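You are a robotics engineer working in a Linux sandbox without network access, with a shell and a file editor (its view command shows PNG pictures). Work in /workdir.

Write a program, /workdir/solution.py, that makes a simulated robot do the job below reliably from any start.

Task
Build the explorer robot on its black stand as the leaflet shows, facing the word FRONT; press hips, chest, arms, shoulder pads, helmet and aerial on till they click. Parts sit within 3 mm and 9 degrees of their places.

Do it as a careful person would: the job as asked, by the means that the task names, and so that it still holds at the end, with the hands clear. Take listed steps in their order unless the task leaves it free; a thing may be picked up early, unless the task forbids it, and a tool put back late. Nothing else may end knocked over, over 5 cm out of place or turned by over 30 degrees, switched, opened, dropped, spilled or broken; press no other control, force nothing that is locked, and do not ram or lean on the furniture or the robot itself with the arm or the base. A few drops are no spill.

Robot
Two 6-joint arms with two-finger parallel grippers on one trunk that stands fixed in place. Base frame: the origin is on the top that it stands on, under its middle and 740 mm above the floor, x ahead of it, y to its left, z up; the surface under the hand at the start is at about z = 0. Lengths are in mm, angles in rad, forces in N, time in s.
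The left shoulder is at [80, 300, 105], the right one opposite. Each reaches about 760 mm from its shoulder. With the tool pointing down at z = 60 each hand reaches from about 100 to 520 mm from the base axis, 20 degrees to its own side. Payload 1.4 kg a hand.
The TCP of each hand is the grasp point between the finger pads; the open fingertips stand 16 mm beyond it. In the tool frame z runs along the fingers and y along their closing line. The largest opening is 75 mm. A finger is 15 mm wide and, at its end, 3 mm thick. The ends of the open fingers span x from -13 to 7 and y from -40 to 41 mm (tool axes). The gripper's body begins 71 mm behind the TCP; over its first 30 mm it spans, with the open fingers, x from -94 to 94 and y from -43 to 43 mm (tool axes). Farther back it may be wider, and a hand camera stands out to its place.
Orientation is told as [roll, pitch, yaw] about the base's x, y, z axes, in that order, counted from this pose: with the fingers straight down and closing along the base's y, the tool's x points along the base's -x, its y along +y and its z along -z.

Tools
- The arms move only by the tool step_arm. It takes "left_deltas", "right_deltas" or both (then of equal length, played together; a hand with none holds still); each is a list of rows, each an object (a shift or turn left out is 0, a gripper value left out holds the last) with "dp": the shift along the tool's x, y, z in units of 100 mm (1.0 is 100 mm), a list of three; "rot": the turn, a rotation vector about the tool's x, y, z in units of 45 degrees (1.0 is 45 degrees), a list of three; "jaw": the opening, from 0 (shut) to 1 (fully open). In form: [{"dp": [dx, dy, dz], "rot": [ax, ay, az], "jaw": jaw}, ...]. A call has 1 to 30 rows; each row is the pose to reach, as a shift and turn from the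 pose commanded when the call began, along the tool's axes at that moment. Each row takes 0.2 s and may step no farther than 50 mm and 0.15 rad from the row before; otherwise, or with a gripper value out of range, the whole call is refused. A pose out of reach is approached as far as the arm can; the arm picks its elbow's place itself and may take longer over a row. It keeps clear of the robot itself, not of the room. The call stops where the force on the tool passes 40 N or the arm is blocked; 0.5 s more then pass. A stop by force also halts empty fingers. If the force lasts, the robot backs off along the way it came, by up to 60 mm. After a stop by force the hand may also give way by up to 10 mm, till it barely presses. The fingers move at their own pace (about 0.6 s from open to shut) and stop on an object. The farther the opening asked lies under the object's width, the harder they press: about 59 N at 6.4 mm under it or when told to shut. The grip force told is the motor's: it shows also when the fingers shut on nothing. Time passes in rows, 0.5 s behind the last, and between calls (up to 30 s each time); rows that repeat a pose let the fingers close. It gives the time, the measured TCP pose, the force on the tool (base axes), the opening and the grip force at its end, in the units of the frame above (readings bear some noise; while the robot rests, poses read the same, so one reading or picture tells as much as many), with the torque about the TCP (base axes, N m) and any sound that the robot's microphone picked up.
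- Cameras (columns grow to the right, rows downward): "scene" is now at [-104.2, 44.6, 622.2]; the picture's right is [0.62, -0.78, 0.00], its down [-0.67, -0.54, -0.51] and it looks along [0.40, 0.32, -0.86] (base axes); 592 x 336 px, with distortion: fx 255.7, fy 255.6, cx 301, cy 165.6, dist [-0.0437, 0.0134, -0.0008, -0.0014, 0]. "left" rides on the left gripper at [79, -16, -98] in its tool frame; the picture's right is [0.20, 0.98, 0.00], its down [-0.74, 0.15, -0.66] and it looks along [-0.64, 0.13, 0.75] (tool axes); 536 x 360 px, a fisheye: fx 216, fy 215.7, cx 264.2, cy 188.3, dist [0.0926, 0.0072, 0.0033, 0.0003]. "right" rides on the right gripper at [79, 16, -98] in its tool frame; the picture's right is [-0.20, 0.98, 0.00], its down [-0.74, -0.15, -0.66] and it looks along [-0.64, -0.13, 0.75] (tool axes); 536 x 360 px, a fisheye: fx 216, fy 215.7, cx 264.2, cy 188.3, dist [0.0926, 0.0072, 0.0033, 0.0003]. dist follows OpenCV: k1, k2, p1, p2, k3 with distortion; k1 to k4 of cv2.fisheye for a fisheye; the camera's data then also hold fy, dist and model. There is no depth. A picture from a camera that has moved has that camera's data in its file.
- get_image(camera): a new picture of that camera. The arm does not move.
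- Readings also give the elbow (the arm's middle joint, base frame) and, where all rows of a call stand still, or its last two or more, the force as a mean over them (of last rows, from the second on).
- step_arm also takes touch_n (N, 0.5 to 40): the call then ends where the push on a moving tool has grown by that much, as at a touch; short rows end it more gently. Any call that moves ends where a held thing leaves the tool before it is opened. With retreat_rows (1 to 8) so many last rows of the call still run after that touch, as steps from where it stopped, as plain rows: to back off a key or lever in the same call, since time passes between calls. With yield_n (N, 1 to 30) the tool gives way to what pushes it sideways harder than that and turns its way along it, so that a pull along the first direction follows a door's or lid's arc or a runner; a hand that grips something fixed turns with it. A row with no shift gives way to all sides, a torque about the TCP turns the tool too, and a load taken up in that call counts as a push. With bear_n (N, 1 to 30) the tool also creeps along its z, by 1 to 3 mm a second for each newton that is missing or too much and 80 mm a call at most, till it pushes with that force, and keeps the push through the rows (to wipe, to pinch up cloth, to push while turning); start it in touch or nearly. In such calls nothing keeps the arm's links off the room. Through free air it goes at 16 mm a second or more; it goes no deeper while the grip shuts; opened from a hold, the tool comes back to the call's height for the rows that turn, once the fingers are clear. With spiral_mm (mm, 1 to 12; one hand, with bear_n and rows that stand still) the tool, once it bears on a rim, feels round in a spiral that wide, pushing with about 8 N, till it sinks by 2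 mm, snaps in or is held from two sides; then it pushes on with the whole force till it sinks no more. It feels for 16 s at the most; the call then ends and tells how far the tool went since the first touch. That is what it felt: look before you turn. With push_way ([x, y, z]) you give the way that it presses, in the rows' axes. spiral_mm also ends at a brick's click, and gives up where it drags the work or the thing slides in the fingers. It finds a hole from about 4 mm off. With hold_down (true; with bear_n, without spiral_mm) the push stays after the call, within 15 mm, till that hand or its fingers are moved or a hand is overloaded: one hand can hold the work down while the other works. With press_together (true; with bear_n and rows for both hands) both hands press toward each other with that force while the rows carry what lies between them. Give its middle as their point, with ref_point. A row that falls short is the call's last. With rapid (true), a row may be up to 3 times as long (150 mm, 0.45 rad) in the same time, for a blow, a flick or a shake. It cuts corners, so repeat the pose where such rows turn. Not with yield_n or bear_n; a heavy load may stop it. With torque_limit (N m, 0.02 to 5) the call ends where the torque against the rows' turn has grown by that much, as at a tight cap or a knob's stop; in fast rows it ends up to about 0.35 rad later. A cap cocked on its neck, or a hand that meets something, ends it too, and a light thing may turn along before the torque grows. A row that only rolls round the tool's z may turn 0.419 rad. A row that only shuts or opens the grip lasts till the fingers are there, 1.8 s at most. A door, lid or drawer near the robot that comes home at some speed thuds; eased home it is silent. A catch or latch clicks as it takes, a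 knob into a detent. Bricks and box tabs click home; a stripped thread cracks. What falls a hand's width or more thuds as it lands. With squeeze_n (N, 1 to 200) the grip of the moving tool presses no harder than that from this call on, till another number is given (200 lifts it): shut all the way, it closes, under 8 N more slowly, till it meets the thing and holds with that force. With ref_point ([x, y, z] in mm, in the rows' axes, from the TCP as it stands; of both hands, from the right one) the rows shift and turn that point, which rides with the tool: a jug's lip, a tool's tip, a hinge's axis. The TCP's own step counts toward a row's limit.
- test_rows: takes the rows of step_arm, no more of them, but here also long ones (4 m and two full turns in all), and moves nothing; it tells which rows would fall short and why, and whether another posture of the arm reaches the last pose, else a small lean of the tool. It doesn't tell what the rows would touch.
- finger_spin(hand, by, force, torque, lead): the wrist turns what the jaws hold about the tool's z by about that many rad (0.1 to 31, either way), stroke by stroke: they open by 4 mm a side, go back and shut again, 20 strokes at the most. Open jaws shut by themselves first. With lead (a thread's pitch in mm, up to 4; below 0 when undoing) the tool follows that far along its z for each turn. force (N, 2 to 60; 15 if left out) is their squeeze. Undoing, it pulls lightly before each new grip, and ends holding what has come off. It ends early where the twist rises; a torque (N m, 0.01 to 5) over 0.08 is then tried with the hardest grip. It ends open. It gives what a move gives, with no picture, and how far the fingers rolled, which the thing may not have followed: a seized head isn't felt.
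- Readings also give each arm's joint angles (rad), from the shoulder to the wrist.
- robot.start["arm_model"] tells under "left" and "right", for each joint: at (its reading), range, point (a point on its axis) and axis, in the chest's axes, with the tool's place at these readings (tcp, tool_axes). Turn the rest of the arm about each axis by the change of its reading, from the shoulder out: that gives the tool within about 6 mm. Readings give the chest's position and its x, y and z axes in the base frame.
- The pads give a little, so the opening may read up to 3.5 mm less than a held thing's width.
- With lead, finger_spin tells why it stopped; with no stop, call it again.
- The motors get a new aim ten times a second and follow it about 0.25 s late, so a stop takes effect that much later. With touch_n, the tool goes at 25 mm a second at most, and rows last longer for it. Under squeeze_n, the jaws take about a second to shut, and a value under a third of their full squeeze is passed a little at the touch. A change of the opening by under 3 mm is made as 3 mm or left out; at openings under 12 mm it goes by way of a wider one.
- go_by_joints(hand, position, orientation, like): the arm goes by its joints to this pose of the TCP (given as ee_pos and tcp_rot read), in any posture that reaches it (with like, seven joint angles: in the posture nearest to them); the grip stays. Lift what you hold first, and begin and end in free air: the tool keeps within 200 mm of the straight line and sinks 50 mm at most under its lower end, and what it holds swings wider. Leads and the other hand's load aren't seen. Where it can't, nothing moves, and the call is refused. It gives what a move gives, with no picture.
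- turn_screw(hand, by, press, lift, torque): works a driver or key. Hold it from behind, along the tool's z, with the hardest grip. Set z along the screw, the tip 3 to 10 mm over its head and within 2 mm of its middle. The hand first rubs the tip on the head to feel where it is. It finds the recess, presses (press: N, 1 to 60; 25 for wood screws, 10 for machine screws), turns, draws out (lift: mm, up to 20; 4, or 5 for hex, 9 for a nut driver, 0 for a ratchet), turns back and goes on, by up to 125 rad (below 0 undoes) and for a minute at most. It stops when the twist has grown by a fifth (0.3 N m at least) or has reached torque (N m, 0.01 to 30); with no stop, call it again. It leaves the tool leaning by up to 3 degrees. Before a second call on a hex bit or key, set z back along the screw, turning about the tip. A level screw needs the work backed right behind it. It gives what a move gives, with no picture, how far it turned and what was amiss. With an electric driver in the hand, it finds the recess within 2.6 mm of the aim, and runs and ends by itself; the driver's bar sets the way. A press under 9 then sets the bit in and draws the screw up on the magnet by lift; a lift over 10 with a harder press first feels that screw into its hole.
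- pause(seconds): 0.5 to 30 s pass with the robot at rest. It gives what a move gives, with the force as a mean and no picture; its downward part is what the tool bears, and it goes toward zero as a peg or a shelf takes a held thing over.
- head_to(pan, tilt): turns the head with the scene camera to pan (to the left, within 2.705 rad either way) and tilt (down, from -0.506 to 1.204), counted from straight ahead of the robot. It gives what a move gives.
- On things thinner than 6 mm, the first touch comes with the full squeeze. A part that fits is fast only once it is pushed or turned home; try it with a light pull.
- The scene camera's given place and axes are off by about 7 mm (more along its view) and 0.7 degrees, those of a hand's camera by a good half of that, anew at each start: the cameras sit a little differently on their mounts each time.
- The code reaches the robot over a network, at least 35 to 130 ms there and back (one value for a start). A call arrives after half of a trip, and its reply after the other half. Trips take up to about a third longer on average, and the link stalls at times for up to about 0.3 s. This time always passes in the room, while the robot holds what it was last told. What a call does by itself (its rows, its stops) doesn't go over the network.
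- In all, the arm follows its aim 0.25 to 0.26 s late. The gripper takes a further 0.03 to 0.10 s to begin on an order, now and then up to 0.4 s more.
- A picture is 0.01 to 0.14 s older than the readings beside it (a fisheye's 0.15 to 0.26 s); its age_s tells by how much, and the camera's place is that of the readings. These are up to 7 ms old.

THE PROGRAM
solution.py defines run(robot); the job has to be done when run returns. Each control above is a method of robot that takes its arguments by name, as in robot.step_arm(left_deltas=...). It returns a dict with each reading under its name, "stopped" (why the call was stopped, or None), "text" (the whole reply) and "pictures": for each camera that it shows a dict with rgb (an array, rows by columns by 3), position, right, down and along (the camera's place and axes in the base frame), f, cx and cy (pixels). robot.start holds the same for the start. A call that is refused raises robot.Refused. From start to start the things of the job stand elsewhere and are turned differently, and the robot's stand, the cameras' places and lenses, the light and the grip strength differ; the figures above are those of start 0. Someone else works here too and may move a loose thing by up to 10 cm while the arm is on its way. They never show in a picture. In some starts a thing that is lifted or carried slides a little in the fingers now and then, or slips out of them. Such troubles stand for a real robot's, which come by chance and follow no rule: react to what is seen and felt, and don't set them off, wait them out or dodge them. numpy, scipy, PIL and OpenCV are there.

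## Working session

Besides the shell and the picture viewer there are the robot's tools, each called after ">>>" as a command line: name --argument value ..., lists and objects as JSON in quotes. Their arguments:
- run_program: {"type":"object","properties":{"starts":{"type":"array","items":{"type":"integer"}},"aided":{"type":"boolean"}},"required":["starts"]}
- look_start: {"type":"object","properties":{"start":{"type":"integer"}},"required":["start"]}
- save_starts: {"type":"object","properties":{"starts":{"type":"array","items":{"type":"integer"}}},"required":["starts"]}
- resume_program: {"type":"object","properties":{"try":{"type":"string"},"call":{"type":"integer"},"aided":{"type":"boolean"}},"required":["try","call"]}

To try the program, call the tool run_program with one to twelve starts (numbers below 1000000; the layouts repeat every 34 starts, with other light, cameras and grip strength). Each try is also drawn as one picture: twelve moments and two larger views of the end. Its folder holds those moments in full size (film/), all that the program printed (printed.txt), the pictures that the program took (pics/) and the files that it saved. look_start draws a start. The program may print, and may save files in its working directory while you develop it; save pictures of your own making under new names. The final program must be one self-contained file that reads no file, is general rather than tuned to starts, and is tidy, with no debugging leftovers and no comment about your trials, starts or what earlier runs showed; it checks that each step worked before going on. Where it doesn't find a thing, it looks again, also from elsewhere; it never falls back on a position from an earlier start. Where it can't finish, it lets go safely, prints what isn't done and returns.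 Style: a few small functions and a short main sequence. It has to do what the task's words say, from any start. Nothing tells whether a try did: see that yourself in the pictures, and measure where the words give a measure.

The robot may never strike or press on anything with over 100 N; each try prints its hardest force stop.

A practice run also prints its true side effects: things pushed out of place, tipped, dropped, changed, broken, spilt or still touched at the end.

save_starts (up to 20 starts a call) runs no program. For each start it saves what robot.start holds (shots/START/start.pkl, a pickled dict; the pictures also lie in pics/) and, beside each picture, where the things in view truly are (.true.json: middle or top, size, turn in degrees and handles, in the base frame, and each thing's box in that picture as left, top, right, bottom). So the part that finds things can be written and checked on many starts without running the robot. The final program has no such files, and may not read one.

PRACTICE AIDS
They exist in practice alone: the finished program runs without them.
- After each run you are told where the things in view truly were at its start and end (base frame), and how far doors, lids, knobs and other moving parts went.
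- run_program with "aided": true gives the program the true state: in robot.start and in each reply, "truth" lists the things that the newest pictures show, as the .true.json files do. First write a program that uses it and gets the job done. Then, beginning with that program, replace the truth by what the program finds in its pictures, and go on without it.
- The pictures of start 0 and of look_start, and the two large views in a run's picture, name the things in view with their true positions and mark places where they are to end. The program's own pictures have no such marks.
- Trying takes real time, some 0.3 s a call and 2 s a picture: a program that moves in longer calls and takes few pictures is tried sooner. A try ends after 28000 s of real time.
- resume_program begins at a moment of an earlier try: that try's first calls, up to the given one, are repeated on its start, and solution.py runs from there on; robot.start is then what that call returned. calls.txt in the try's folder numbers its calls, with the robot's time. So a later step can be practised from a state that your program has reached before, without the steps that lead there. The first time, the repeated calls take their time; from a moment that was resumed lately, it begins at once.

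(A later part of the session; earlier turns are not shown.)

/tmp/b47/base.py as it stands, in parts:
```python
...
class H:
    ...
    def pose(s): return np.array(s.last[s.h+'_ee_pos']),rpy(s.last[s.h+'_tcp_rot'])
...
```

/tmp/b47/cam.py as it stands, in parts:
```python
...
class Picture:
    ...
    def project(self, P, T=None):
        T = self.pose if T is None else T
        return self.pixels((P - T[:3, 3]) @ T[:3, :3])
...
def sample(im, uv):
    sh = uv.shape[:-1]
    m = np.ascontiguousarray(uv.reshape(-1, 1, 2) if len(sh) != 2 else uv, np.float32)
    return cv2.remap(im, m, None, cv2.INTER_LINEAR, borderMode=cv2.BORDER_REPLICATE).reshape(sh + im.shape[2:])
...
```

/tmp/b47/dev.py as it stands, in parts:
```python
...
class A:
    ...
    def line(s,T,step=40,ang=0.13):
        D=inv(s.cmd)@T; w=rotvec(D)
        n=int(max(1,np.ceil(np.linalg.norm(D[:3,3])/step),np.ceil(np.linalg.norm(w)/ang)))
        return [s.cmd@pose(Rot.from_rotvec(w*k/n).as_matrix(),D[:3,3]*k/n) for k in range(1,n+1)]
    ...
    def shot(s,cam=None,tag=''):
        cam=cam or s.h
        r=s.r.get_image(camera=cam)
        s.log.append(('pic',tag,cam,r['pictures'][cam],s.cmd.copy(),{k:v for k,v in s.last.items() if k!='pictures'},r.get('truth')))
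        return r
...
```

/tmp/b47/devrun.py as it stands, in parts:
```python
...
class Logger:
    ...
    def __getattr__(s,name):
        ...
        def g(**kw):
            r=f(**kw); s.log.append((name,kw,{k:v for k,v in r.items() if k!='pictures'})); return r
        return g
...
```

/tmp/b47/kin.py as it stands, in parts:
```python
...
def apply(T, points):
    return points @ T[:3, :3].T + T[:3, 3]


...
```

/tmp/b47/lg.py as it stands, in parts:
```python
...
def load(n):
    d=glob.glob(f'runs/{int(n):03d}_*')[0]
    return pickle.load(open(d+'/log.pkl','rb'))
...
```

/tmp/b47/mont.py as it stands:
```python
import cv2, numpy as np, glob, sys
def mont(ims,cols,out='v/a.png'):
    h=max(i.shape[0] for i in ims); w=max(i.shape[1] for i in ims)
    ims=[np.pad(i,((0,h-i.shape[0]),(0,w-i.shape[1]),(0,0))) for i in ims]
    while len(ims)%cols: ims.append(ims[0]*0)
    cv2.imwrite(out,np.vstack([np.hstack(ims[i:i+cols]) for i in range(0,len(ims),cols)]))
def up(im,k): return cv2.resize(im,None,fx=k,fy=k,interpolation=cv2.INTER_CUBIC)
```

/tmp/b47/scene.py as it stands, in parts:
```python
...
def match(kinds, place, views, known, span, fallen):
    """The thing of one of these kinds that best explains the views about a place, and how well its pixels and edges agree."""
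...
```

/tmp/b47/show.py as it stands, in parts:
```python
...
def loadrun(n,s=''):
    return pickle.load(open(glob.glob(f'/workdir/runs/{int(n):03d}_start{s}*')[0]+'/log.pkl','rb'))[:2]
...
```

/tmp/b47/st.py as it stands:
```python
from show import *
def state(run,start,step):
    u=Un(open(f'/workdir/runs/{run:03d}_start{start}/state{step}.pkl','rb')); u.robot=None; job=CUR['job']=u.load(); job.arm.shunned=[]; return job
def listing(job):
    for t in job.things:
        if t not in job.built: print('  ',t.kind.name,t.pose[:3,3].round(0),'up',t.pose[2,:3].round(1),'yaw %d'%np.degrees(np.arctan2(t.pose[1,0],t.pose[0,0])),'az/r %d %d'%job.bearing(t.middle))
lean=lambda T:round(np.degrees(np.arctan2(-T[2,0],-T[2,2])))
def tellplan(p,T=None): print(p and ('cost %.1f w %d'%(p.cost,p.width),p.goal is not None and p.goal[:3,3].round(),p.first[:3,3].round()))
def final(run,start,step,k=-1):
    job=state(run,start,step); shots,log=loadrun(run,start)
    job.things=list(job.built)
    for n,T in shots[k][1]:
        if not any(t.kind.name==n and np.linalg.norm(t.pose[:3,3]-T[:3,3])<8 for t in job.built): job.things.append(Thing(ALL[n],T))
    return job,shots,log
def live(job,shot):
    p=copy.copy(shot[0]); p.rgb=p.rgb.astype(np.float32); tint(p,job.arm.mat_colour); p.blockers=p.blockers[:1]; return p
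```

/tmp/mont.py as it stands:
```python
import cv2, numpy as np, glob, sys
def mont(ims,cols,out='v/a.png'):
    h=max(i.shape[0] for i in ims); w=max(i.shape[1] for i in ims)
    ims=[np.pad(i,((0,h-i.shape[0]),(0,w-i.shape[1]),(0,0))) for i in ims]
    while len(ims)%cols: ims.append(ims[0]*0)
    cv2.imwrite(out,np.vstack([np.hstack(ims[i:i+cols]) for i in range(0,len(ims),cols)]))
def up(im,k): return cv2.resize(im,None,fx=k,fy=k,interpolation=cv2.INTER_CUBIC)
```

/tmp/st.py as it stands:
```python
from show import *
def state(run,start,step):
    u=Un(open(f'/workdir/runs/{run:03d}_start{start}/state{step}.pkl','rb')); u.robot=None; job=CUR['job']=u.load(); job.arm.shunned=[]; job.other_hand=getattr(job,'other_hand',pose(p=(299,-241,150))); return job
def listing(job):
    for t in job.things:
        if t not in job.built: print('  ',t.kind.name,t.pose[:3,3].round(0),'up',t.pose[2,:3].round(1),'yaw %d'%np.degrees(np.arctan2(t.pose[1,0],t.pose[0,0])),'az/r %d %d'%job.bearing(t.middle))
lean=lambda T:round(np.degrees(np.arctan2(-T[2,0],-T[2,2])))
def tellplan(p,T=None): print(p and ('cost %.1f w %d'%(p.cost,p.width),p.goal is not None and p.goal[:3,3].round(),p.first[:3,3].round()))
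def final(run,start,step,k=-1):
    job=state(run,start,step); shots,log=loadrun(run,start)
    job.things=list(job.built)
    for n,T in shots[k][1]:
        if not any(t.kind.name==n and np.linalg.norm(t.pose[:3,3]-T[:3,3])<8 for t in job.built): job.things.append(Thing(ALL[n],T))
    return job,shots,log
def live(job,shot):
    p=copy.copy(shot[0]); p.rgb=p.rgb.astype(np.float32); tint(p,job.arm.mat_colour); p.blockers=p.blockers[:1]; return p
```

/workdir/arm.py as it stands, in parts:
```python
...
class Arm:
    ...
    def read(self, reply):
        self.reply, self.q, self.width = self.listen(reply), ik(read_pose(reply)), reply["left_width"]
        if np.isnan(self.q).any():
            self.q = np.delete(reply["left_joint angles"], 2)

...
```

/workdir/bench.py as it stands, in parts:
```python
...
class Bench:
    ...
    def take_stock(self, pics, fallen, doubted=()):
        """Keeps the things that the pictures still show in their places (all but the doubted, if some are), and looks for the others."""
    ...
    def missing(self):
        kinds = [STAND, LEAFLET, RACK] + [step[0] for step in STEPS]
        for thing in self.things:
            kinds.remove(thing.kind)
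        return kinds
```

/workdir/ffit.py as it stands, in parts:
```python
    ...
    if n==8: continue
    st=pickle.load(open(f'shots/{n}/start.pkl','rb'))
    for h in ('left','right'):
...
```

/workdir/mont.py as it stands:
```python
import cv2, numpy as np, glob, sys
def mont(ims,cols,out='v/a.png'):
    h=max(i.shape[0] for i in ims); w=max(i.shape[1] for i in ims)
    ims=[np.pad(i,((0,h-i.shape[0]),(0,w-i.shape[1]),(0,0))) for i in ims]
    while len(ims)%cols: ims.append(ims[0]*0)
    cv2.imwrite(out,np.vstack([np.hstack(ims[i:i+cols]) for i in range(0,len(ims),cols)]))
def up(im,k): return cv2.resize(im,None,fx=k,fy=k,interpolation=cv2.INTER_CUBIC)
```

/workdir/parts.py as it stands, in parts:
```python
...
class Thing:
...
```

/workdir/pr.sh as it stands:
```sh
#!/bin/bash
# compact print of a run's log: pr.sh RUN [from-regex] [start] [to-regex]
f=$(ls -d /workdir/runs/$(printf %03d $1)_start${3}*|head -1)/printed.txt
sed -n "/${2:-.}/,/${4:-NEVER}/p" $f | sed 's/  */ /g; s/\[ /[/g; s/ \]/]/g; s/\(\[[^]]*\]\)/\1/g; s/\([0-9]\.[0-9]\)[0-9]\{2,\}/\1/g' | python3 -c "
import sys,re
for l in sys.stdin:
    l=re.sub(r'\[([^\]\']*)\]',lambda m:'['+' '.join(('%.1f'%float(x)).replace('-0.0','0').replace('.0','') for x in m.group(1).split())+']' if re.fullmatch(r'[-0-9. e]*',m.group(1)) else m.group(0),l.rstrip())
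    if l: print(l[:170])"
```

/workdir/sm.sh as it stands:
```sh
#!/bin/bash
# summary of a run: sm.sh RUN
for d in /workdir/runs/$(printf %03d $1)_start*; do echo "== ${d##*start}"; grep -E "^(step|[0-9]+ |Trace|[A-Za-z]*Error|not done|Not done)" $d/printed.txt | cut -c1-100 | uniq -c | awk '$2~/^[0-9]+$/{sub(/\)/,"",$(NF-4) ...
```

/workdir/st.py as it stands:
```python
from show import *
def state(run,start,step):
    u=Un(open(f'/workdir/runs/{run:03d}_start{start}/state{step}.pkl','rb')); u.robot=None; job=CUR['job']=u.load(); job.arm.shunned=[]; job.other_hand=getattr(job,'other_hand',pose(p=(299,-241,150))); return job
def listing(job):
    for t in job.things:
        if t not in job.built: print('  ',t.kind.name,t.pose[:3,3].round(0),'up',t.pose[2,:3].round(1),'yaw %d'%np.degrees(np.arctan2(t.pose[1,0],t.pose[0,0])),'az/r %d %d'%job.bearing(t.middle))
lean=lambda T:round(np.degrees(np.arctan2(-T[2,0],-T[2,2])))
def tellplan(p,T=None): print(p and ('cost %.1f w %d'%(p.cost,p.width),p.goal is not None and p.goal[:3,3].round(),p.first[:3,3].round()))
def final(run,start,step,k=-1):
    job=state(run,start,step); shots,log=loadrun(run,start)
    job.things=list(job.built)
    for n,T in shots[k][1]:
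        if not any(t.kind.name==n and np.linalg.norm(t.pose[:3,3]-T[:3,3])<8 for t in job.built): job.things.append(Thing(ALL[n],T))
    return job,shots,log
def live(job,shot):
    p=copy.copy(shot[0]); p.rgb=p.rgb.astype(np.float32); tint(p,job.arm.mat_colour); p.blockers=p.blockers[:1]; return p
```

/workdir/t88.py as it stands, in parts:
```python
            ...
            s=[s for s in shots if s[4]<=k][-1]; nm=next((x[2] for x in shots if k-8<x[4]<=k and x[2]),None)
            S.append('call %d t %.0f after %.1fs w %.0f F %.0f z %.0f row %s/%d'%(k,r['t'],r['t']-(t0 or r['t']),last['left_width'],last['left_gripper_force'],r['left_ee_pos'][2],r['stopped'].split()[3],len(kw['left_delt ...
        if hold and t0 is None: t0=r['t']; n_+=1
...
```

```bash
cd /workdir; grep -E "^[0-9]+ " runs/053_start18/printed.txt; tail -3 runs/053_start18/calls.txt; awk '{print $2}' runs/053_start18/calls.txt | sort | uniq -c | sort -rn | head; head -5 runs/053_start18/calls.txt | cut -c1-200; python3 -c "
import pickle
s=pickle.load(open('/workdir/shots/0/start.pkl','rb')) if __import__('os').path.exists('/workdir/shots/0/start.pkl') else None
print(s and s['arm_model']['right'])
"; ls shots
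```

```text
0 boot (call 27) wall 93 cpu 37
1 boot (call 45) wall 127 cpu 42
2 shin (call 63) wall 155 cpu 47
3 shin (call 81) wall 181 cpu 51
4 thigh (call 99) wall 209 cpu 55
5 thigh (call 116) wall 237 cpu 59
6 hips (call 133) wall 262 cpu 62
7 waist (call 191) wall 343 cpu 82
8 chest (call 210) wall 370 cpu 86
9 right arm (call 235) wall 399 cpu 89
10 left arm (call 294) wall 471 cpu 99
11 shoulder pad (call 340) wall 535 cpu 107
12 shoulder pad (call 365) wall 582 cpu 115
13 backpack (call 408) wall 655 cpu 129
14 tank (call 427) wall 691 cpu 135
15 tank (call 451) wall 739 cpu 144
16 helmet (call 469) wall 774 cpu 150
17 aerial (call 492) wall 819 cpu 153
18 lantern (call 655) wall 1104 cpu 226
19 flag (call 674) wall 1137 cpu 229
692 1534.0 s step_arm
693 1534.1 s get_image
694 1540.0 s step_arm
      1 997.5
      1 992.0
      1 991.9
      1 989.3
      1 989.1
      1 981.9
      1 979.9
      1 979.8
      1 978.2
      1 975.7
1 0.8 s go_by_joints
2 1.9 s step_arm
3 3.3 s step_arm
4 6.0 s step_arm
5 6.1 s get_image
{'at': [0.20577, 0.06667, 0.0, 1.74795, 1.32924, 1.56155, 0.19094], 'range': [[-2.58309, 3.01942], [-1.53589, 2.05949], [0.0, 0.0], [0.03491, 3.05433], [-1.53589, 1.53589], [0.03491, 3.10669], [-2.05949, 2.05949]], 'point': [[60.0, -300.0, -40.9], [79.6, -295.9, 0.0], [79.6, -295.9, 0.0], [96.8, -292.3, 263.4], [343.7, -240.7, 262.5], [382.2, -232.7, 188.4], [343.4, -240.5, 153.2]], 'axis': [[0.0, 0.0, 1.0], [-0.2044, 0.9789, 0.0], [0.0, 0.0, 0.0], [-0.2044, 0.9789, 0.0], [-0.2044, 0.9789, 0.0], [-0.9789, -0.2044, 0.0022], [-0.0041, 0.0087, -1.0]], 'slides': [False, False, False, False, False, False, False], 'tcp': [298.9, -240.0, 22.4], 'tool_axes': [[-0.9999, -0.0149, 0.004], [-0.0149, 0.9999, 0.0087], [-0.0041, 0.0087, -1.0]]}
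0
1
10
11
12
13
14
15
16
17
18
19
2
3
4
5
6
7
9
```

View /workdir/runs/053_start15/film/09_1294s.png

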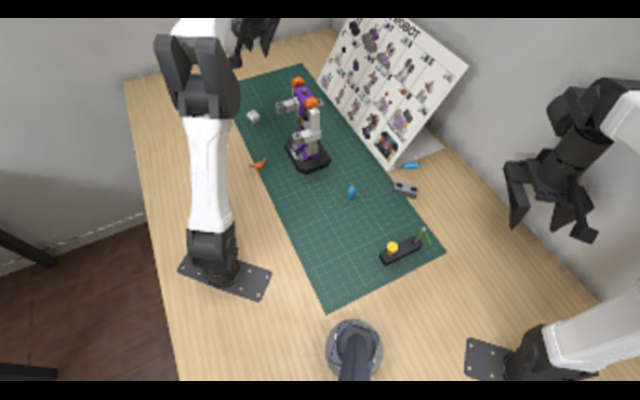

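```bash
cd /workdir; ./sm.sh 53; ./sm.sh 52; cat > t90.py <<'E'
from devrun import *
from mont import *
ims=[]
for n in (0,3,5,9,11,13,15,17,19):
    s=pickle.load(open(f'shots/{n}/start.pkl','rb')); p=Picture(s['pictures']['scene'])
    x,y=np.meshgrid(np.arange(-700,700,3.),np.arange(600,-400,-3.))
    S=pose(rz(np.radians(-135)),(429,250,0)); P=apply(S,np.dstack([x,y,0*x]))
    im=sample(p.rgb,p.project(P))[:,:,::-1].astype(np.uint8).copy()
    for v in (0,100,200,300,400,500): cv2.line(im,(0,int((600-v)/3)),(20,int((600-v)/3)),(0,0,255),1)
    cv2.putText(im,str(n),(30,20),0,.6,(0,0,255),2)
    ims.append(im); print(n,np.round(s['right_ee_pos']),np.round(s['right_tcp_rot'],2),np.round(s['right_joint angles'],2),np.round(s['left_ee_pos']))
mont(ims,3)
E
python3 t90.py
```

```text
== 15
0:27 1:44 2:61 
    step 3: the shin or a part near it is not where it was
3:111 4:129 5:146 6:163 
    step 7: stopped in row 9 (left hand): the held thing left the tool; the commanded pose is now the me
7:222 8:239 9:264 
    step 10: the helmet or a part near it is not where it was
10:390 11:436 12:459 13:501 
    step 14: stopped in row 12 (left hand): the held thing left the tool; the commanded pose is now the

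    step 14: stopped in row 27 (left hand): the arm was blocked (arm near the other arm); the commanded

    step 14: a pose was out of reach x4

    step 14: stopped in row 29 (left hand): the arm was blocked (arm near the other arm); the commanded

    step 14: a pose was out of reach x3

== 16
0:27 1:45 2:63 3:81 4:99 5:116 6:134 7:192 8:210 9:235 
    step 10: a straight move is out of reach
10:345 11:406 12:430 13:467 
    step 14: stopped in row 19 (left hand): the held thing left the tool; the commanded pose is now the
14:521 
    step 15: a straight move is out of reach
15:584 16:611 17:636 18:659 19:678 
    step 20: the grip on the flag is wrong

    step 20: the flag does not find its place

    step 20: the flag cannot be brought to its place

== 17
0:27 1:45 2:76 3:94 
    step 4: stopped in row 7 (left hand): the held thing left the tool; the commanded pose is now the me
4:186 5:204 6:221 7:314 8:332 9:356 
    step 10: stopped in row 30 (left hand): the held thing left the tool; the commanded pose is now the
10:449 11:494 12:517 13:541 
    step 14: stopped in row 23 (left hand): the held thing left the tool; the commanded pose is now the

    step 14: a pose was out of reach x9

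== 18
0:27 1:45 2:63 3:81 4:99 5:116 6:133 7:191 8:210 9:235 10:294 11:340 12:365 13:408 14:427 15:451 16:469 17:492 
    step 18: stopped in row 9 (left hand): the held thing left the tool; the commanded pose is now the m

    step 18: the grip on the aerial is wrong x2
18:655 19:674 
== 12
0:26 1:45 2:63 3:81 4:100 5:117 6:134 
    step 7: stopped in row 10 (left hand): the held thing left the tool; the commanded pose is now the m

    Traceback (most recent call last):

    ValueError: zero-size array to reduction operation minimum which has no identity

== 13
0:26 1:44 2:62 3:80 4:98 5:115 
    step 6: stopped in row 5 (left hand): the held thing left the tool; the commanded pose is now the me
6:167 7:190 8:208 9:239 10:345 11:391 
    step 12: stopped in row 12 (left hand): the held thing left the tool; the commanded pose is now the
12:451 
    step 13: a pose was out of reach x2
13:575 14:593 15:612 16:631 17:653 18:677 
    step 19: the flag cannot be brought to its place x10

== 14
0:26 1:44 2:62 3:80 4:98 
    step 5: stopped in row 11 (left hand): the held thing left the tool; the commanded pose is now the m
5:151 6:183 7:221 8:238 9:263 
    step 10: stopped in row 2 (left hand): the arm was blocked (hand on something outside); the commande
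10:386 
    step 11: the left arm does not find its place
11:514 12:539 13:687 14:706 15:724 16:742 17:771 18:800 
    step 19: the flag cannot be brought to its place x10

== 9
0:26 
    step 1: the boot or a part near it is not where it was
1:75 2:93 3:111 4:129 5:146 6:163 
    Traceback (most recent call last):

    ValueError: zero-size array to reduction operation minimum which has no identity

0 [ 299. -240.  127.] [0.01 0.   0.02] [0.21 0.07 0.   1.75 1.33 1.56 0.19] [398. 294. 119.]
3 [ 298. -241.  125.] [0.01 0.01 0.01] [0.2  0.07 0.   1.75 1.33 1.56 0.19] [398. 295. 119.]
5 [ 298. -242.  126.] [0.01 0.01 0.01] [0.2  0.07 0.   1.75 1.33 1.56 0.19] [398. 294. 126.]
9 [ 298. -241.  126.] [0.01 0.01 0.01] [0.2  0.07 0.   1.75 1.33 1.56 0.19] [397. 294. 119.]
11 [ 303. -242.  182.] [ 0.14 -0.5  -0.03] [ 0.18 -0.37  0.    1.93  1.06  1.52  0.18] [398. 294. 127.]
13 [ 298. -242.  126.] [0.01 0.02 0.01] [0.2  0.07 0.   1.75 1.33 1.56 0.19] [187. 629. 108.]
15 [ 299. -242.  125.] [0.01 0.01 0.01] [0.2  0.07 0.   1.75 1.33 1.56 0.19] [398. 295. 119.]
17 [ 299. -241.  126.] [0.01 0.01 0.01] [0.2  0.07 0.   1.75 1.33 1.56 0.19] [398. 295. 119.]
19 [ 298. -241.  126.] [0.01 0.01 0.01] [0.2  0.07 0.   1.75 1.33 1.56 0.19] [157. 538. 126.]
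```

View /workdir/v/a.png

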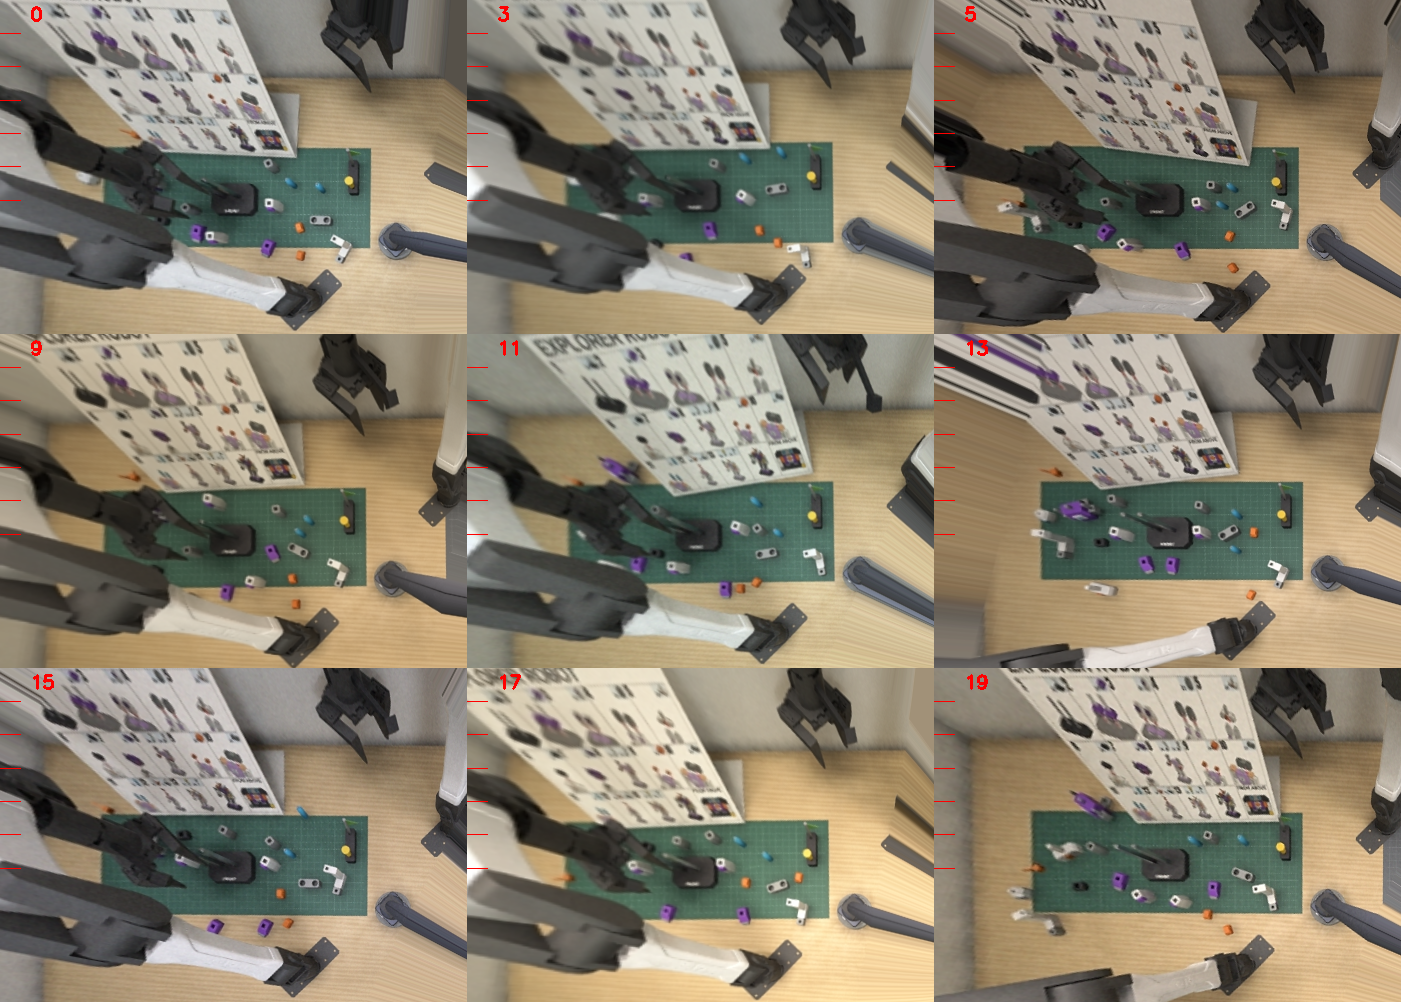

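```bash
cd /workdir; cat > rp.py <<'E'
"""replay of recovery surveys"""
from st import *
import scene, re
def key(shot): return b''.join(T.tobytes() for n,T in shot[1])
def surveys(run,start):
    shots,log=loadrun(run,start); out=[]; i=0
    steps=[(int(m[1]),int(m[2])) for m in re.finditer(r'^(\d+) .*\(call (\d+)\)',open(f'/workdir/runs/{run:03d}_start{start}/printed.txt').read(),re.M)]
    while i<len(shots):
        j=i
        while j<len(shots) and key(shots[j])==key(shots[i]) and not shots[j][2]: j+=1
        if j-i>=9:
            step=max(s for s,c in steps if c<=shots[i][4]); out.append((step,max(i,j-15),j))
        i=max(j,i+1)
    return shots,out
def rebuild(run,start,step,shots,i,j):
    job=state(run,start,step); old=job.things; job.things=list(job.built)
    for n,T in shots[j-1][1]:
        if not any(t.kind.name==n and np.linalg.norm(t.pose[:3,3]-T[:3,3])<8 for t in job.built): job.things.append(Thing(ALL[n],T))
    pics=[live(job,s) for s in shots[i:j]]
    job.arm.robot=None
    return job,pics
if __name__=='__main__':
    scene.DEBUG='-d' in sys.argv
    for a in [a for a in sys.argv[1:] if a[0]!='-']:
        run,start,*which=map(int,a.split(':')); shots,found=surveys(run,start); print(a,found); last=None
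        for k,(step,i,j) in enumerate(found):
            if (k not in which) if which else step==last: continue
            last=step
            job,pics=rebuild(run,start,step,shots,i,j); t0=time.time()
            print(' survey',k,'step',step,'missing',[k.name for k in job.missing()]); job.take_stock(pics,True); print('  t %.0f'%(time.time()-t0),flush=True)
E
(python3 rp.py -d 53:15 53:16 > /tmp/a.txt 2>&1 &  python3 rp.py -d 53:17 53:18 > /tmp/b.txt 2>&1; wait); cat /tmp/a.txt /tmp/b.txt | awk '/confirm/{if($NF<0.2) printf "%s %s %s; ",$2,$3,$4; next}{print}' | cut -c1-220
```

```text
53:15 [(2, 12, 27), (6, 53, 67), (9, 90, 105), (13, 155, 169), (13, 169, 182), (13, 182, 196), (13, 196, 210), (13, 210, 224), (13, 224, 238), (13, 238, 252), (13, 252, 266), (13, 266, 279)]
 survey 0 step 2 missing []
stand 0.141 ; shin -0.01 ; aerial 0.178 ; rack 0.197 ; chest 0.196 ; right arm 0.107; helmet 0.09 ;     shin -0.009
    [  60. -210.] 4 1 shin 0.046
    [333. 198.] 6 1 shin 0.274
found 23 missing [] [('shin', 323.0, 204.0, [0.0, 0.0, 1.0])]
  t 15
 survey 1 step 6 missing ['hips']
aerial 0.17 ; right arm 0.095; helmet 0.09 ; flag 0.16 ;     hips -0.027
    [  60. -210.] 4 1 hips 0.066
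    [414. 519.] 6 1 hips 0.287
found 23 missing [] [('hips', 418.0, 526.0, [0.0, 0.0, 1.0])]
  t 13
 survey 2 step 9 missing []
right arm 0.13; helmet -0.018 ; flag 0.199 ;     [  57. -210.] 3 1 helmet 0.05
    [636. 621.] 6 1 helmet 0.208
found 23 missing [] [('helmet', 620.0, 604.0, [0.0, -0.0, 1.0])]
  t 18
 survey 3 step 13 missing ['backpack']
tank -0.001 ; rack 0.193 ;     backpack -0.028
    [  51. -210.] 2 2 backpack 0.112
    [468. -30.] 6 1 tank 0.232
found 23 missing [] [('backpack', 59.0, -221.0, [-0.0, -0.0, 1.0]), ('tank', 454.0, -2.0, [-0.8, 0.6, -0.0])]
  t 7
Traceback (most recent call last):
  File "/workdir/rp.py", line 25, in <module>
    run,start,*which=map(int,a.split(':')); shots,found=surveys(run,start); print(a,found); last=None
                                                        ~~~~~~~^^^^^^^^^^^
  File "/workdir/rp.py", line 6, in surveys
    shots,log=loadrun(run,start); out=[]; i=0
              ~~~~~~~^^^^^^^^^^^
  File "/workdir/show.py", line 6, in loadrun
    return pickle.load(open(glob.glob(f'/workdir/runs/{int(n):03d}_start{s}*')[0]+'/log.pkl','rb'))[:2]
                       ~~~~^^^^^^^^^^^^^^^^^^^^^^^^^^^^^^^^^^^^^^^^^^^^^^^^^^^^^^^^^^^^^^^^^^^^^^^
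FileNotFoundError: [Errno 2] No such file or directory: '/workdir/runs/053_start16/log.pkl'
53:17 [(3, 24, 38), (9, 110, 124), (13, 160, 174), (13, 174, 188), (13, 188, 202), (13, 202, 215), (13, 215, 229), (13, 229, 243), (13, 243, 257), (13, 257, 271), (13, 271, 285)]
 survey 0 step 3 missing ['shin']
stand 0.174 ; aerial 0.173 ; left arm 0.191;     shin -0.013
    [534. 357.] 6 1 shin 0.377
found 23 missing [] [('shin', 525.0, 355.0, [-0.0, -1.0, -0.2])]
  t 12
 survey 1 step 9 missing ['helmet']
    [600. 261.] 5 1 helmet 0.258
found 23 missing [] [('helmet', 574.0, 255.0, [-0.8, -0.0, -0.6])]
  t 14
 survey 2 step 13 missing ['backpack']
tank 0.043 ; flag 0.188 ; helmet 0.198 ;     backpack -0.024
    [  72. -210.] 2 2 backpack 0.136
    [306.  36.] 6 1 tank 0.305
found 23 missing [] [('backpack', 60.0, -201.0, [-0.0, -1.0, -0.0]), ('tank', 297.0, 57.0, [-0.8, 0.6, 0.0])]
  t 10
53:18 [(17, 132, 146), (17, 152, 166), (17, 167, 181)]
 survey 0 step 17 missing ['aerial']
rack 0.195 ; flag 0.148 ;     aerial -0.014
    [507. 546.] 6 1 aerial 0.247
found 23 missing [] [('aerial', 513.0, 545.0, [0.1, 1.0, 0.0])]
  t 9
```

```bash
cd /workdir; cat > t91.py <<'E'
import re,glob,numpy as np
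np.set_printoptions(precision=1,suppress=True,linewidth=200)
rows={}
for f in sorted(glob.glob('runs/05[1-3]_*/printed.txt')):
    kind=None
    for l in open(f):
        m=re.match(r'\s+seen (.*?) [\d.-]+ \[',l)
        if m: kind=m[1]
        m=re.match(r'\s+gripped (\S+) share (\S+) in hand \[(.*)\]',l)
        if m: rows.setdefault(kind,[]).append([float(m[1]),float(m[2])]+[float(x) for x in m[3].split()])
for k,v in rows.items():
    v=np.array(v); print('%-13s'%k,len(v),'mean',v.mean(0),'sd',v.std(0),'max',np.abs(v[:,2:]).max(0))
E
python3 t91.py; ./pr.sh 53 "^18 " 16 | head -90
```

```text
boot          26 mean [-1.2  0.3 -0.6  0.1  1.1 -0.1 -0.  -0.3] sd [0.1 0.1 1.1 0.2 1.  0.3 0.2 0.5] max [3.8 0.6 4.5 1.3 0.4 1.6]
shin          28 mean [-1.   0.3 -0.7  0.2  0.8 -0.3 -0.1 -0.5] sd [0.1 0.1 1.4 0.2 0.9 0.5 0.3 0.9] max [6.7 0.7 2.  1.3 0.9 2.2]
thigh         27 mean [-1.3  0.3 -1.1  0.2  0.3 -0.2 -0.  -0.3] sd [0.2 0.1 1.5 0.4 1.4 0.8 0.3 1.1] max [7.  1.8 5.1 3.1 1.1 3.6]
chest         16 mean [-0.9  0.2  0.7 -0.1  1.8 -0.8  0.1 -0.9] sd [0.1 0.1 1.8 0.2 0.9 0.5 0.4 0.7] max [4.4 0.5 3.7 1.5 0.9 2. ]
helmet        15 mean [-0.4  0.2  0.2 -0.   1.5  0.   0.4  0.1] sd [0.2 0.1 3.2 0.4 1.6 0.9 0.7 1.1] max [9.3 1.1 4.9 2.  2.6 2.2]
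aerial        12 mean [-1.   0.2 -0.8  0.1  2.2 -0.3  0.1 -0.3] sd [0.3 0.1 2.2 0.2 1.9 0.9 0.4 1. ] max [4.3 0.6 6.7 2.1 0.9 1.8]
hips          11 mean [-0.6  0.3 -0.3 -0.2  0.3 -0.  -0.  -0.1] sd [0.1 0.  0.9 0.1 0.9 0.3 0.2 0.4] max [2.2 0.4 1.9 0.7 0.5 1.1]
waist         11 mean [-1.5  0.3 -1.1 -0.1  1.1 -0.1 -0.1 -0.3] sd [0.2 0.1 1.4 0.1 0.7 0.6 0.2 1.2] max [2.4 0.2 2.3 1.4 0.4 2.3]
right arm     48 mean [-0.9  0.2 -0.7  0.7  1.   0.3 -0.1  0.4] sd [0.4 0.1 2.1 0.7 1.6 0.7 0.2 0.6] max [7.2 2.1 7.9 2.3 0.8 1.9]
left arm      13 mean [-1.2  0.2 -1.1  0.4  1.3 -0.3 -0.1 -0.2] sd [0.5 0.1 1.6 0.7 1.  1.2 0.2 1.1] max [5.1 1.9 2.9 3.8 0.4 2.7]
shoulder pad  23 mean [-1.   0.3 -0.6  0.1  0.9 -0.7  0.1 -0.7] sd [0.1 0.1 1.3 0.2 0.7 0.7 0.4 1.1] max [3.3 0.4 2.2 2.1 0.7 3.1]
backpack      7 mean [-0.9  0.4 -0.1 -0.1  0.4 -0.1 -0.1 -0. ] sd [0.1 0.1 0.9 0.2 1.  0.2 0.1 0.4] max [1.7 0.3 2.3 0.3 0.3 0.6]
tank          9 mean [-1.4  0.2  0.2 -0.1  0.4 -1.2 -0.1 -2. ] sd [0.1 0.  0.7 0.2 0.7 2.3 0.1 3.3] max [2.1 0.4 1.4 4.8 0.4 7. ]
lantern       2 mean [-1.6  0.4 -0.1  0.   0.4  1.7  0.1  3. ] sd [0.1 0.  0.8 0.1 0.6 1.8 0.3 2.6] max [0.9 0.2 1.  3.5 0.4 5.7]
flag          2 mean [-1.1  0.1 -3.1  0.1 -0.2  0.3  0.3  0.8] sd [0.  0.  1.4 0.3 0.6 0.9 0.2 0.6] max [4.5 0.4 0.8 1.2 0.6 1.3]
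18 lantern (call 659) wall 1071 cpu 216
 plan -0.3 w 22 lean 31.3
 seen lantern 0.26 [-0.5 0 0.1 -0.6 0.1 10.7]
 gripped -1.5 share 0.34 in hand [-0.9 -0.1 -0.2 3.5 -0.2 5.7]
 H 0.25 85.2
 S 0.24 174.1 [-0.1 0.1 1.2] at [-0.3 0.8 19.7] rot [-0.5 -0.4 -0.2]
 H 0.28 85.2
 S 0.24 154.1 [0.1 0 0.3] at [2.6 -2.8 6.2] rot [-0.1 -0.4 0.1]
 engaged [1.3 -1.4 -9.7] [1 -2.1 -15.5] [-1.8 1 2.5]
 H 0.23 85.2
 S 0.15 128.9 [0 0 -0.1] at [1.6 -1.9 -15.6] rot [-3.9 -2.8 0.4]
 down [1.7 -1.6 1.2] [0.3 -0.7 2.2] rot [-0.3 -0.4 0]
 mounted 0.33 [0 0.3 0.4 -0.3 0 0.9]
19 flag (call 678) wall 1104 cpu 220
 plan 1.6 w 8 lean 35.37
 seen flag 0.11 [1.2 1.2 0 1.1 0.4 -3.6]
step 20: the grip on the flag is wrong
found 23 missing [] [('flag', 252.0, -69.0, [0.1, -0.1, 1.0])]
 plan 10.5 w 8 lean 49.98
 seen flag 0.17 [1.2 1.2 -0.1 1.3 -0.5 -0.9]
 gripped -1.2 share 0.14 in hand [-1.6 0.4 0.5 -0.6 0.1 0.2]
 H 0.17 62.0
 S 0.15 170.6 [0 -0.1 0.8] at [-2.4 -2 19.5] rot [0.1 0.1 0.4]
 H 0.23 61.3
 S 0.2 132.5 [0 0 0.5] at [-0.1 -2.6 4.8] rot [0 0.1 0.3]
 engaged [-0.1 0.3 -0.5] [0.5 0.9 -0.3] [-1.4 -0.7 2.1]
 H 0.18 61.6
 S 0.17 135.2 [0 0 0.1] at [0.2 -3.2 5.8] rot [0 -0.1 0.1]
 engaged [-0.8 0 -1.2] [-0.4 0.5 -1] [-1.3 -0.8 3.7]
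 H 0.18 61.9
 S 0.16 140.1 [-0.1 0 0.1] at [2 -1.8 6.8] rot [0.1 -0.3 0.1]
 engaged [0.9 1.8 -1] [1.2 2.3 -0.9] [-1.7 0.2 3.4]
 H 0.21 62.3
 S 0.18 133.9 [0 -0.1 -0.2] at [0.2 -4.3 5.8] rot [-0.3 -0.2 0.1]
 engaged [-1.9 0.1 -1.1] [-1.4 0.6 -1] [-1.5 -0.2 3.6]
 H 0.18 61.6
 S 0.19 154.4 [-0.1 -0.1 -0.2] at [3.2 -5.3 7.4] rot [0.2 -0.1 0.2]
 engaged [1.4 -1.5 -0.9] [1.8 -0.7 -0.8] [-1.3 0.3 3.2]
 H 0.23 64.0
 S 0.17 146.6 [-0.1 -0.1 0] at [-0.9 -1.8 5.4] rot [-0.2 -0.7 0.4]
 engaged [-2.5 2.2 -0.8] [-2.2 2.8 -0.7] [-2 -0.1 3.2]
 H 0.2 65.6
 S 0.19 157.1 [0 0 -0.1] at [3.4 -0.8 5.6] rot [-0.1 -0.5 0.2]
 engaged [1.8 2.8 -2.2] [1.8 3.4 -2.1] [-2 0.1 4.6]
 H 0.21 66.6
 S 0.18 139.1 [0 0 0] at [1.8 -0.8 5.6] rot [-0.1 0 -0.8]
 engaged [-3.3 1.1 -2.5] [-2.7 2.5 -2.3] [-1.5 -1.4 3.5]
step 20: the flag does not find its place
found 23 missing [] [('flag', 303.0, 386.0, [-0.1, -1.0, 0.0])]
step 20: the flag cannot be brought to its place
```

```bash
cd /workdir; cat > t92.py <<'E'
import re,glob,numpy as np,collections
rows=collections.defaultdict(list)
for f in sorted(glob.glob('runs/0[3-5]*_*/printed.txt')):
    kind=None; n=0; last=None
    for l in open(f):
        m=re.match(r'\s+seen (.*?) [\d.-]+ \[',l)
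        if m: kind=m[1]
        if 'gripped' in l: n=0
        m=re.match(r'\s+engaged \[(.*?)\] \[(.*?)\]',l)
        if m:
            n+=1; a,b=[[float(x) for x in g.split()] for g in m.groups()]
            if kind in('flag','lantern'): print(f[5:16],kind,n,a,b)
            if int(f[5:8])>=45 and (b[2]<-4 or n==8): rows[kind].append(n if b[2]<-4 else 0)
for k,v in rows.items(): print(k,''.join(map(str,v)))
E
python3 t92.py; ls runs/053_start16/pics | tail -42 | grep png | tr '\n' ' '
```

```text
033_start3/ flag 1 [1.11, -0.57, -6.5] [-0.5, 0.5, -0.2]
033_start3/ lantern 1 [0.32, -0.48, 0.68] [-2.5, 0.0, 3.8]
033_start3/ lantern 2 [-0.4, -0.27, 0.8] [-2.7, 0.3, 3.8]
033_start3/ lantern 3 [-0.32, 0.45, 0.51] [-2.9, -0.2, 3.8]
033_start3/ lantern 4 [1.18, 0.3, 0.69] [-1.3, -0.6, 3.8]
033_start3/ lantern 5 [-1.3, -0.76, 0.88] [-1.8, 0.5, 2.4]
033_start3/ lantern 6 [2.1, -3.19, -8.12] [-0.2, -0.8, -0.9]
040_start11 flag 1 [1.09, -0.39, -7.64] [1.79, -0.26, -17.2]
040_start11 lantern 1 [0.28, -0.39, -8.79] [0.65, -1.01, -15.02]
053_start16 lantern 1 [1.27, -1.41, -9.72] [1.0, -2.07, -15.48]
053_start16 flag 1 [-0.05, 0.32, -0.49] [0.45, 0.94, -0.27]
053_start16 flag 2 [-0.77, 0.01, -1.24] [-0.4, 0.52, -1.04]
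053_start16 flag 3 [0.88, 1.76, -1.04] [1.2, 2.31, -0.9]
053_start16 flag 4 [-1.87, 0.08, -1.14] [-1.42, 0.59, -1.04]
053_start16 flag 5 [1.39, -1.47, -0.93] [1.77, -0.72, -0.82]
053_start16 flag 6 [-2.48, 2.21, -0.85] [-2.16, 2.81, -0.68]
053_start16 flag 7 [1.78, 2.84, -2.17] [1.8, 3.41, -2.07]
053_start16 flag 8 [-3.27, 1.12, -2.52] [-2.68, 2.49, -2.29]
053_start18 lantern 1 [-0.78, 0.28, -5.71] [-0.45, -0.27, -14.08]
053_start18 flag 1 [0.17, 0.04, -8.55] [0.08, -0.63, -17.06]
boot 111111111111111111111111
shin 111111121111111111111111
thigh 111111111111111111111111
hips 11231111111
waist 1111111111
chest 1111211111
right arm 211111111
left arm 1011411
shoulder pad 111312111112
backpack 1111
tank 11111321
helmet 1111
aerial 1113
lantern 11
flag 01
790_left.png 795_left.png 800_left.png 805_left.png 810_left.png 815_left.png 820_left.png 832_left.png 834_left.png 836_left.png 838_left.png 840_left.png 842_left.png 844_left.png 846_left.png 848_left.png 850_left.png 852_left.png 854_left.png 856_left.png 858_left.png 
```

```bash
cd /workdir; ls runs/053_start16/pics | grep png | tail -48 | tr '\n' ' '; python3 - <<'E'
import cv2,sys
sys.path.insert(0,'/workdir')
from mont import *
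import glob
fs=sorted(glob.glob('/workdir/runs/053_start16/pics/*_left.png'))
n=lambda f:int(f.split('/')[-1][:3])
sel=[f for f in fs if n(f)>=678]
pick=[sel[0]]+[f for f in sel if 765<n(f)<800][:5]
print([n(f) for f in pick])
mont([cv2.resize(cv2.imread(f)[40:320,118:418],None,fx=2,fy=2,interpolation=cv2.INTER_CUBIC) for f in pick],3)
E
```

```text
706_left.png 714_left.png 717_left.png 720_left.png 725_left.png 727_left.png 730_left.png 734_left.png 737_left.png 744_left.png 746_left.png 748_left.png 750_left.png 753_left.png 756_left.png 758_left.png 760_left.png 762_left.png 764_left.png 766_left.png 768_left.png 770_left.png 772_left.png 775_left.png 778_left.png 782_left.png 784_left.png 790_left.png 795_left.png 800_left.png 805_left.png 810_left.png 815_left.png 820_left.png 832_left.png 834_left.png 836_left.png 838_left.png 840_left.png 842_left.png 844_left.png 846_left.png 848_left.png 850_left.png 852_left.png 854_left.png 856_left.png 858_left.png [680, 766, 768, 770, 772, 775]
```

View /workdir/v/a.png

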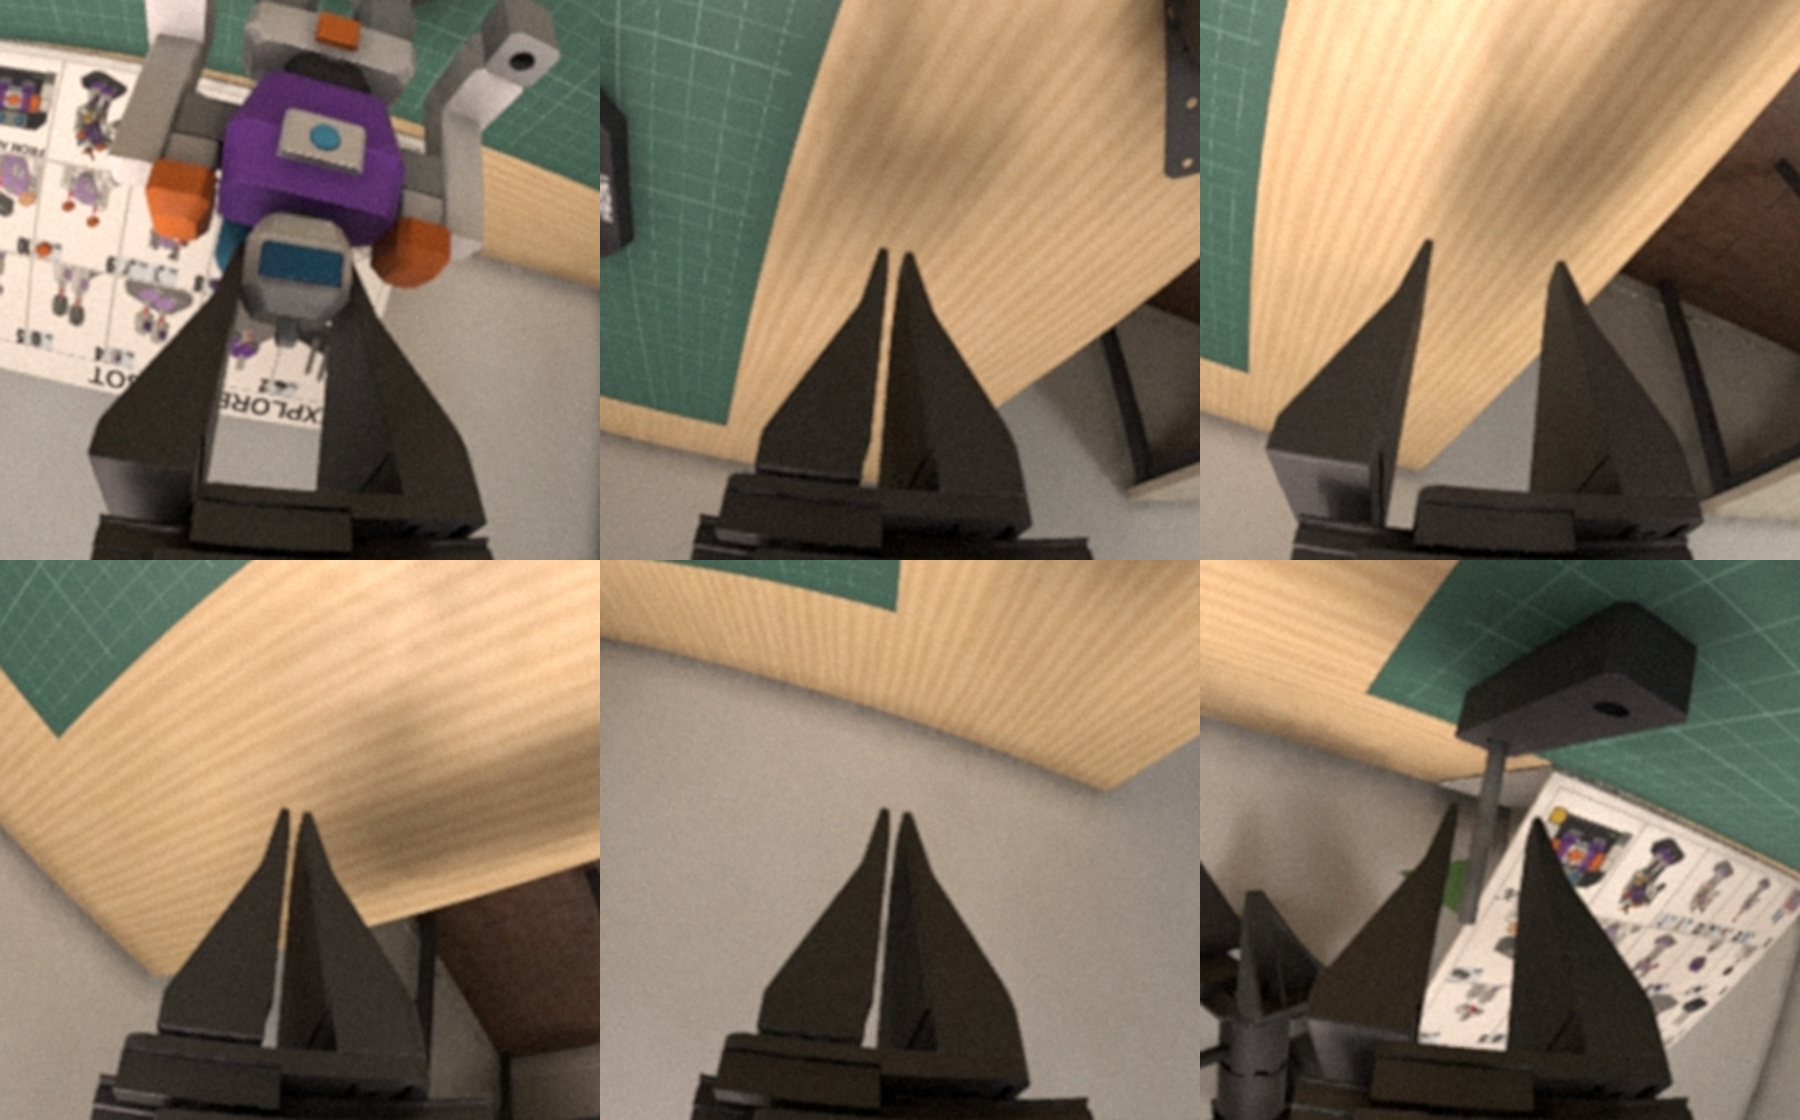

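```bash
cd /workdir; python3 - <<'E'
import cv2,sys
sys.path.insert(0,'/workdir')
from mont import *
mont([cv2.resize(cv2.imread(f'/workdir/runs/053_start16/pics/{n}_left.png')[60:300,143:393],None,fx=2.4,fy=2.4,interpolation=cv2.INTER_CUBIC) for n in (734,737,778,784,790,810)],3)
E
sed -n '735,745p' runs/053_start16/calls.txt
```

```text
sed: can't read runs/053_start16/calls.txt: No such file or directory
```

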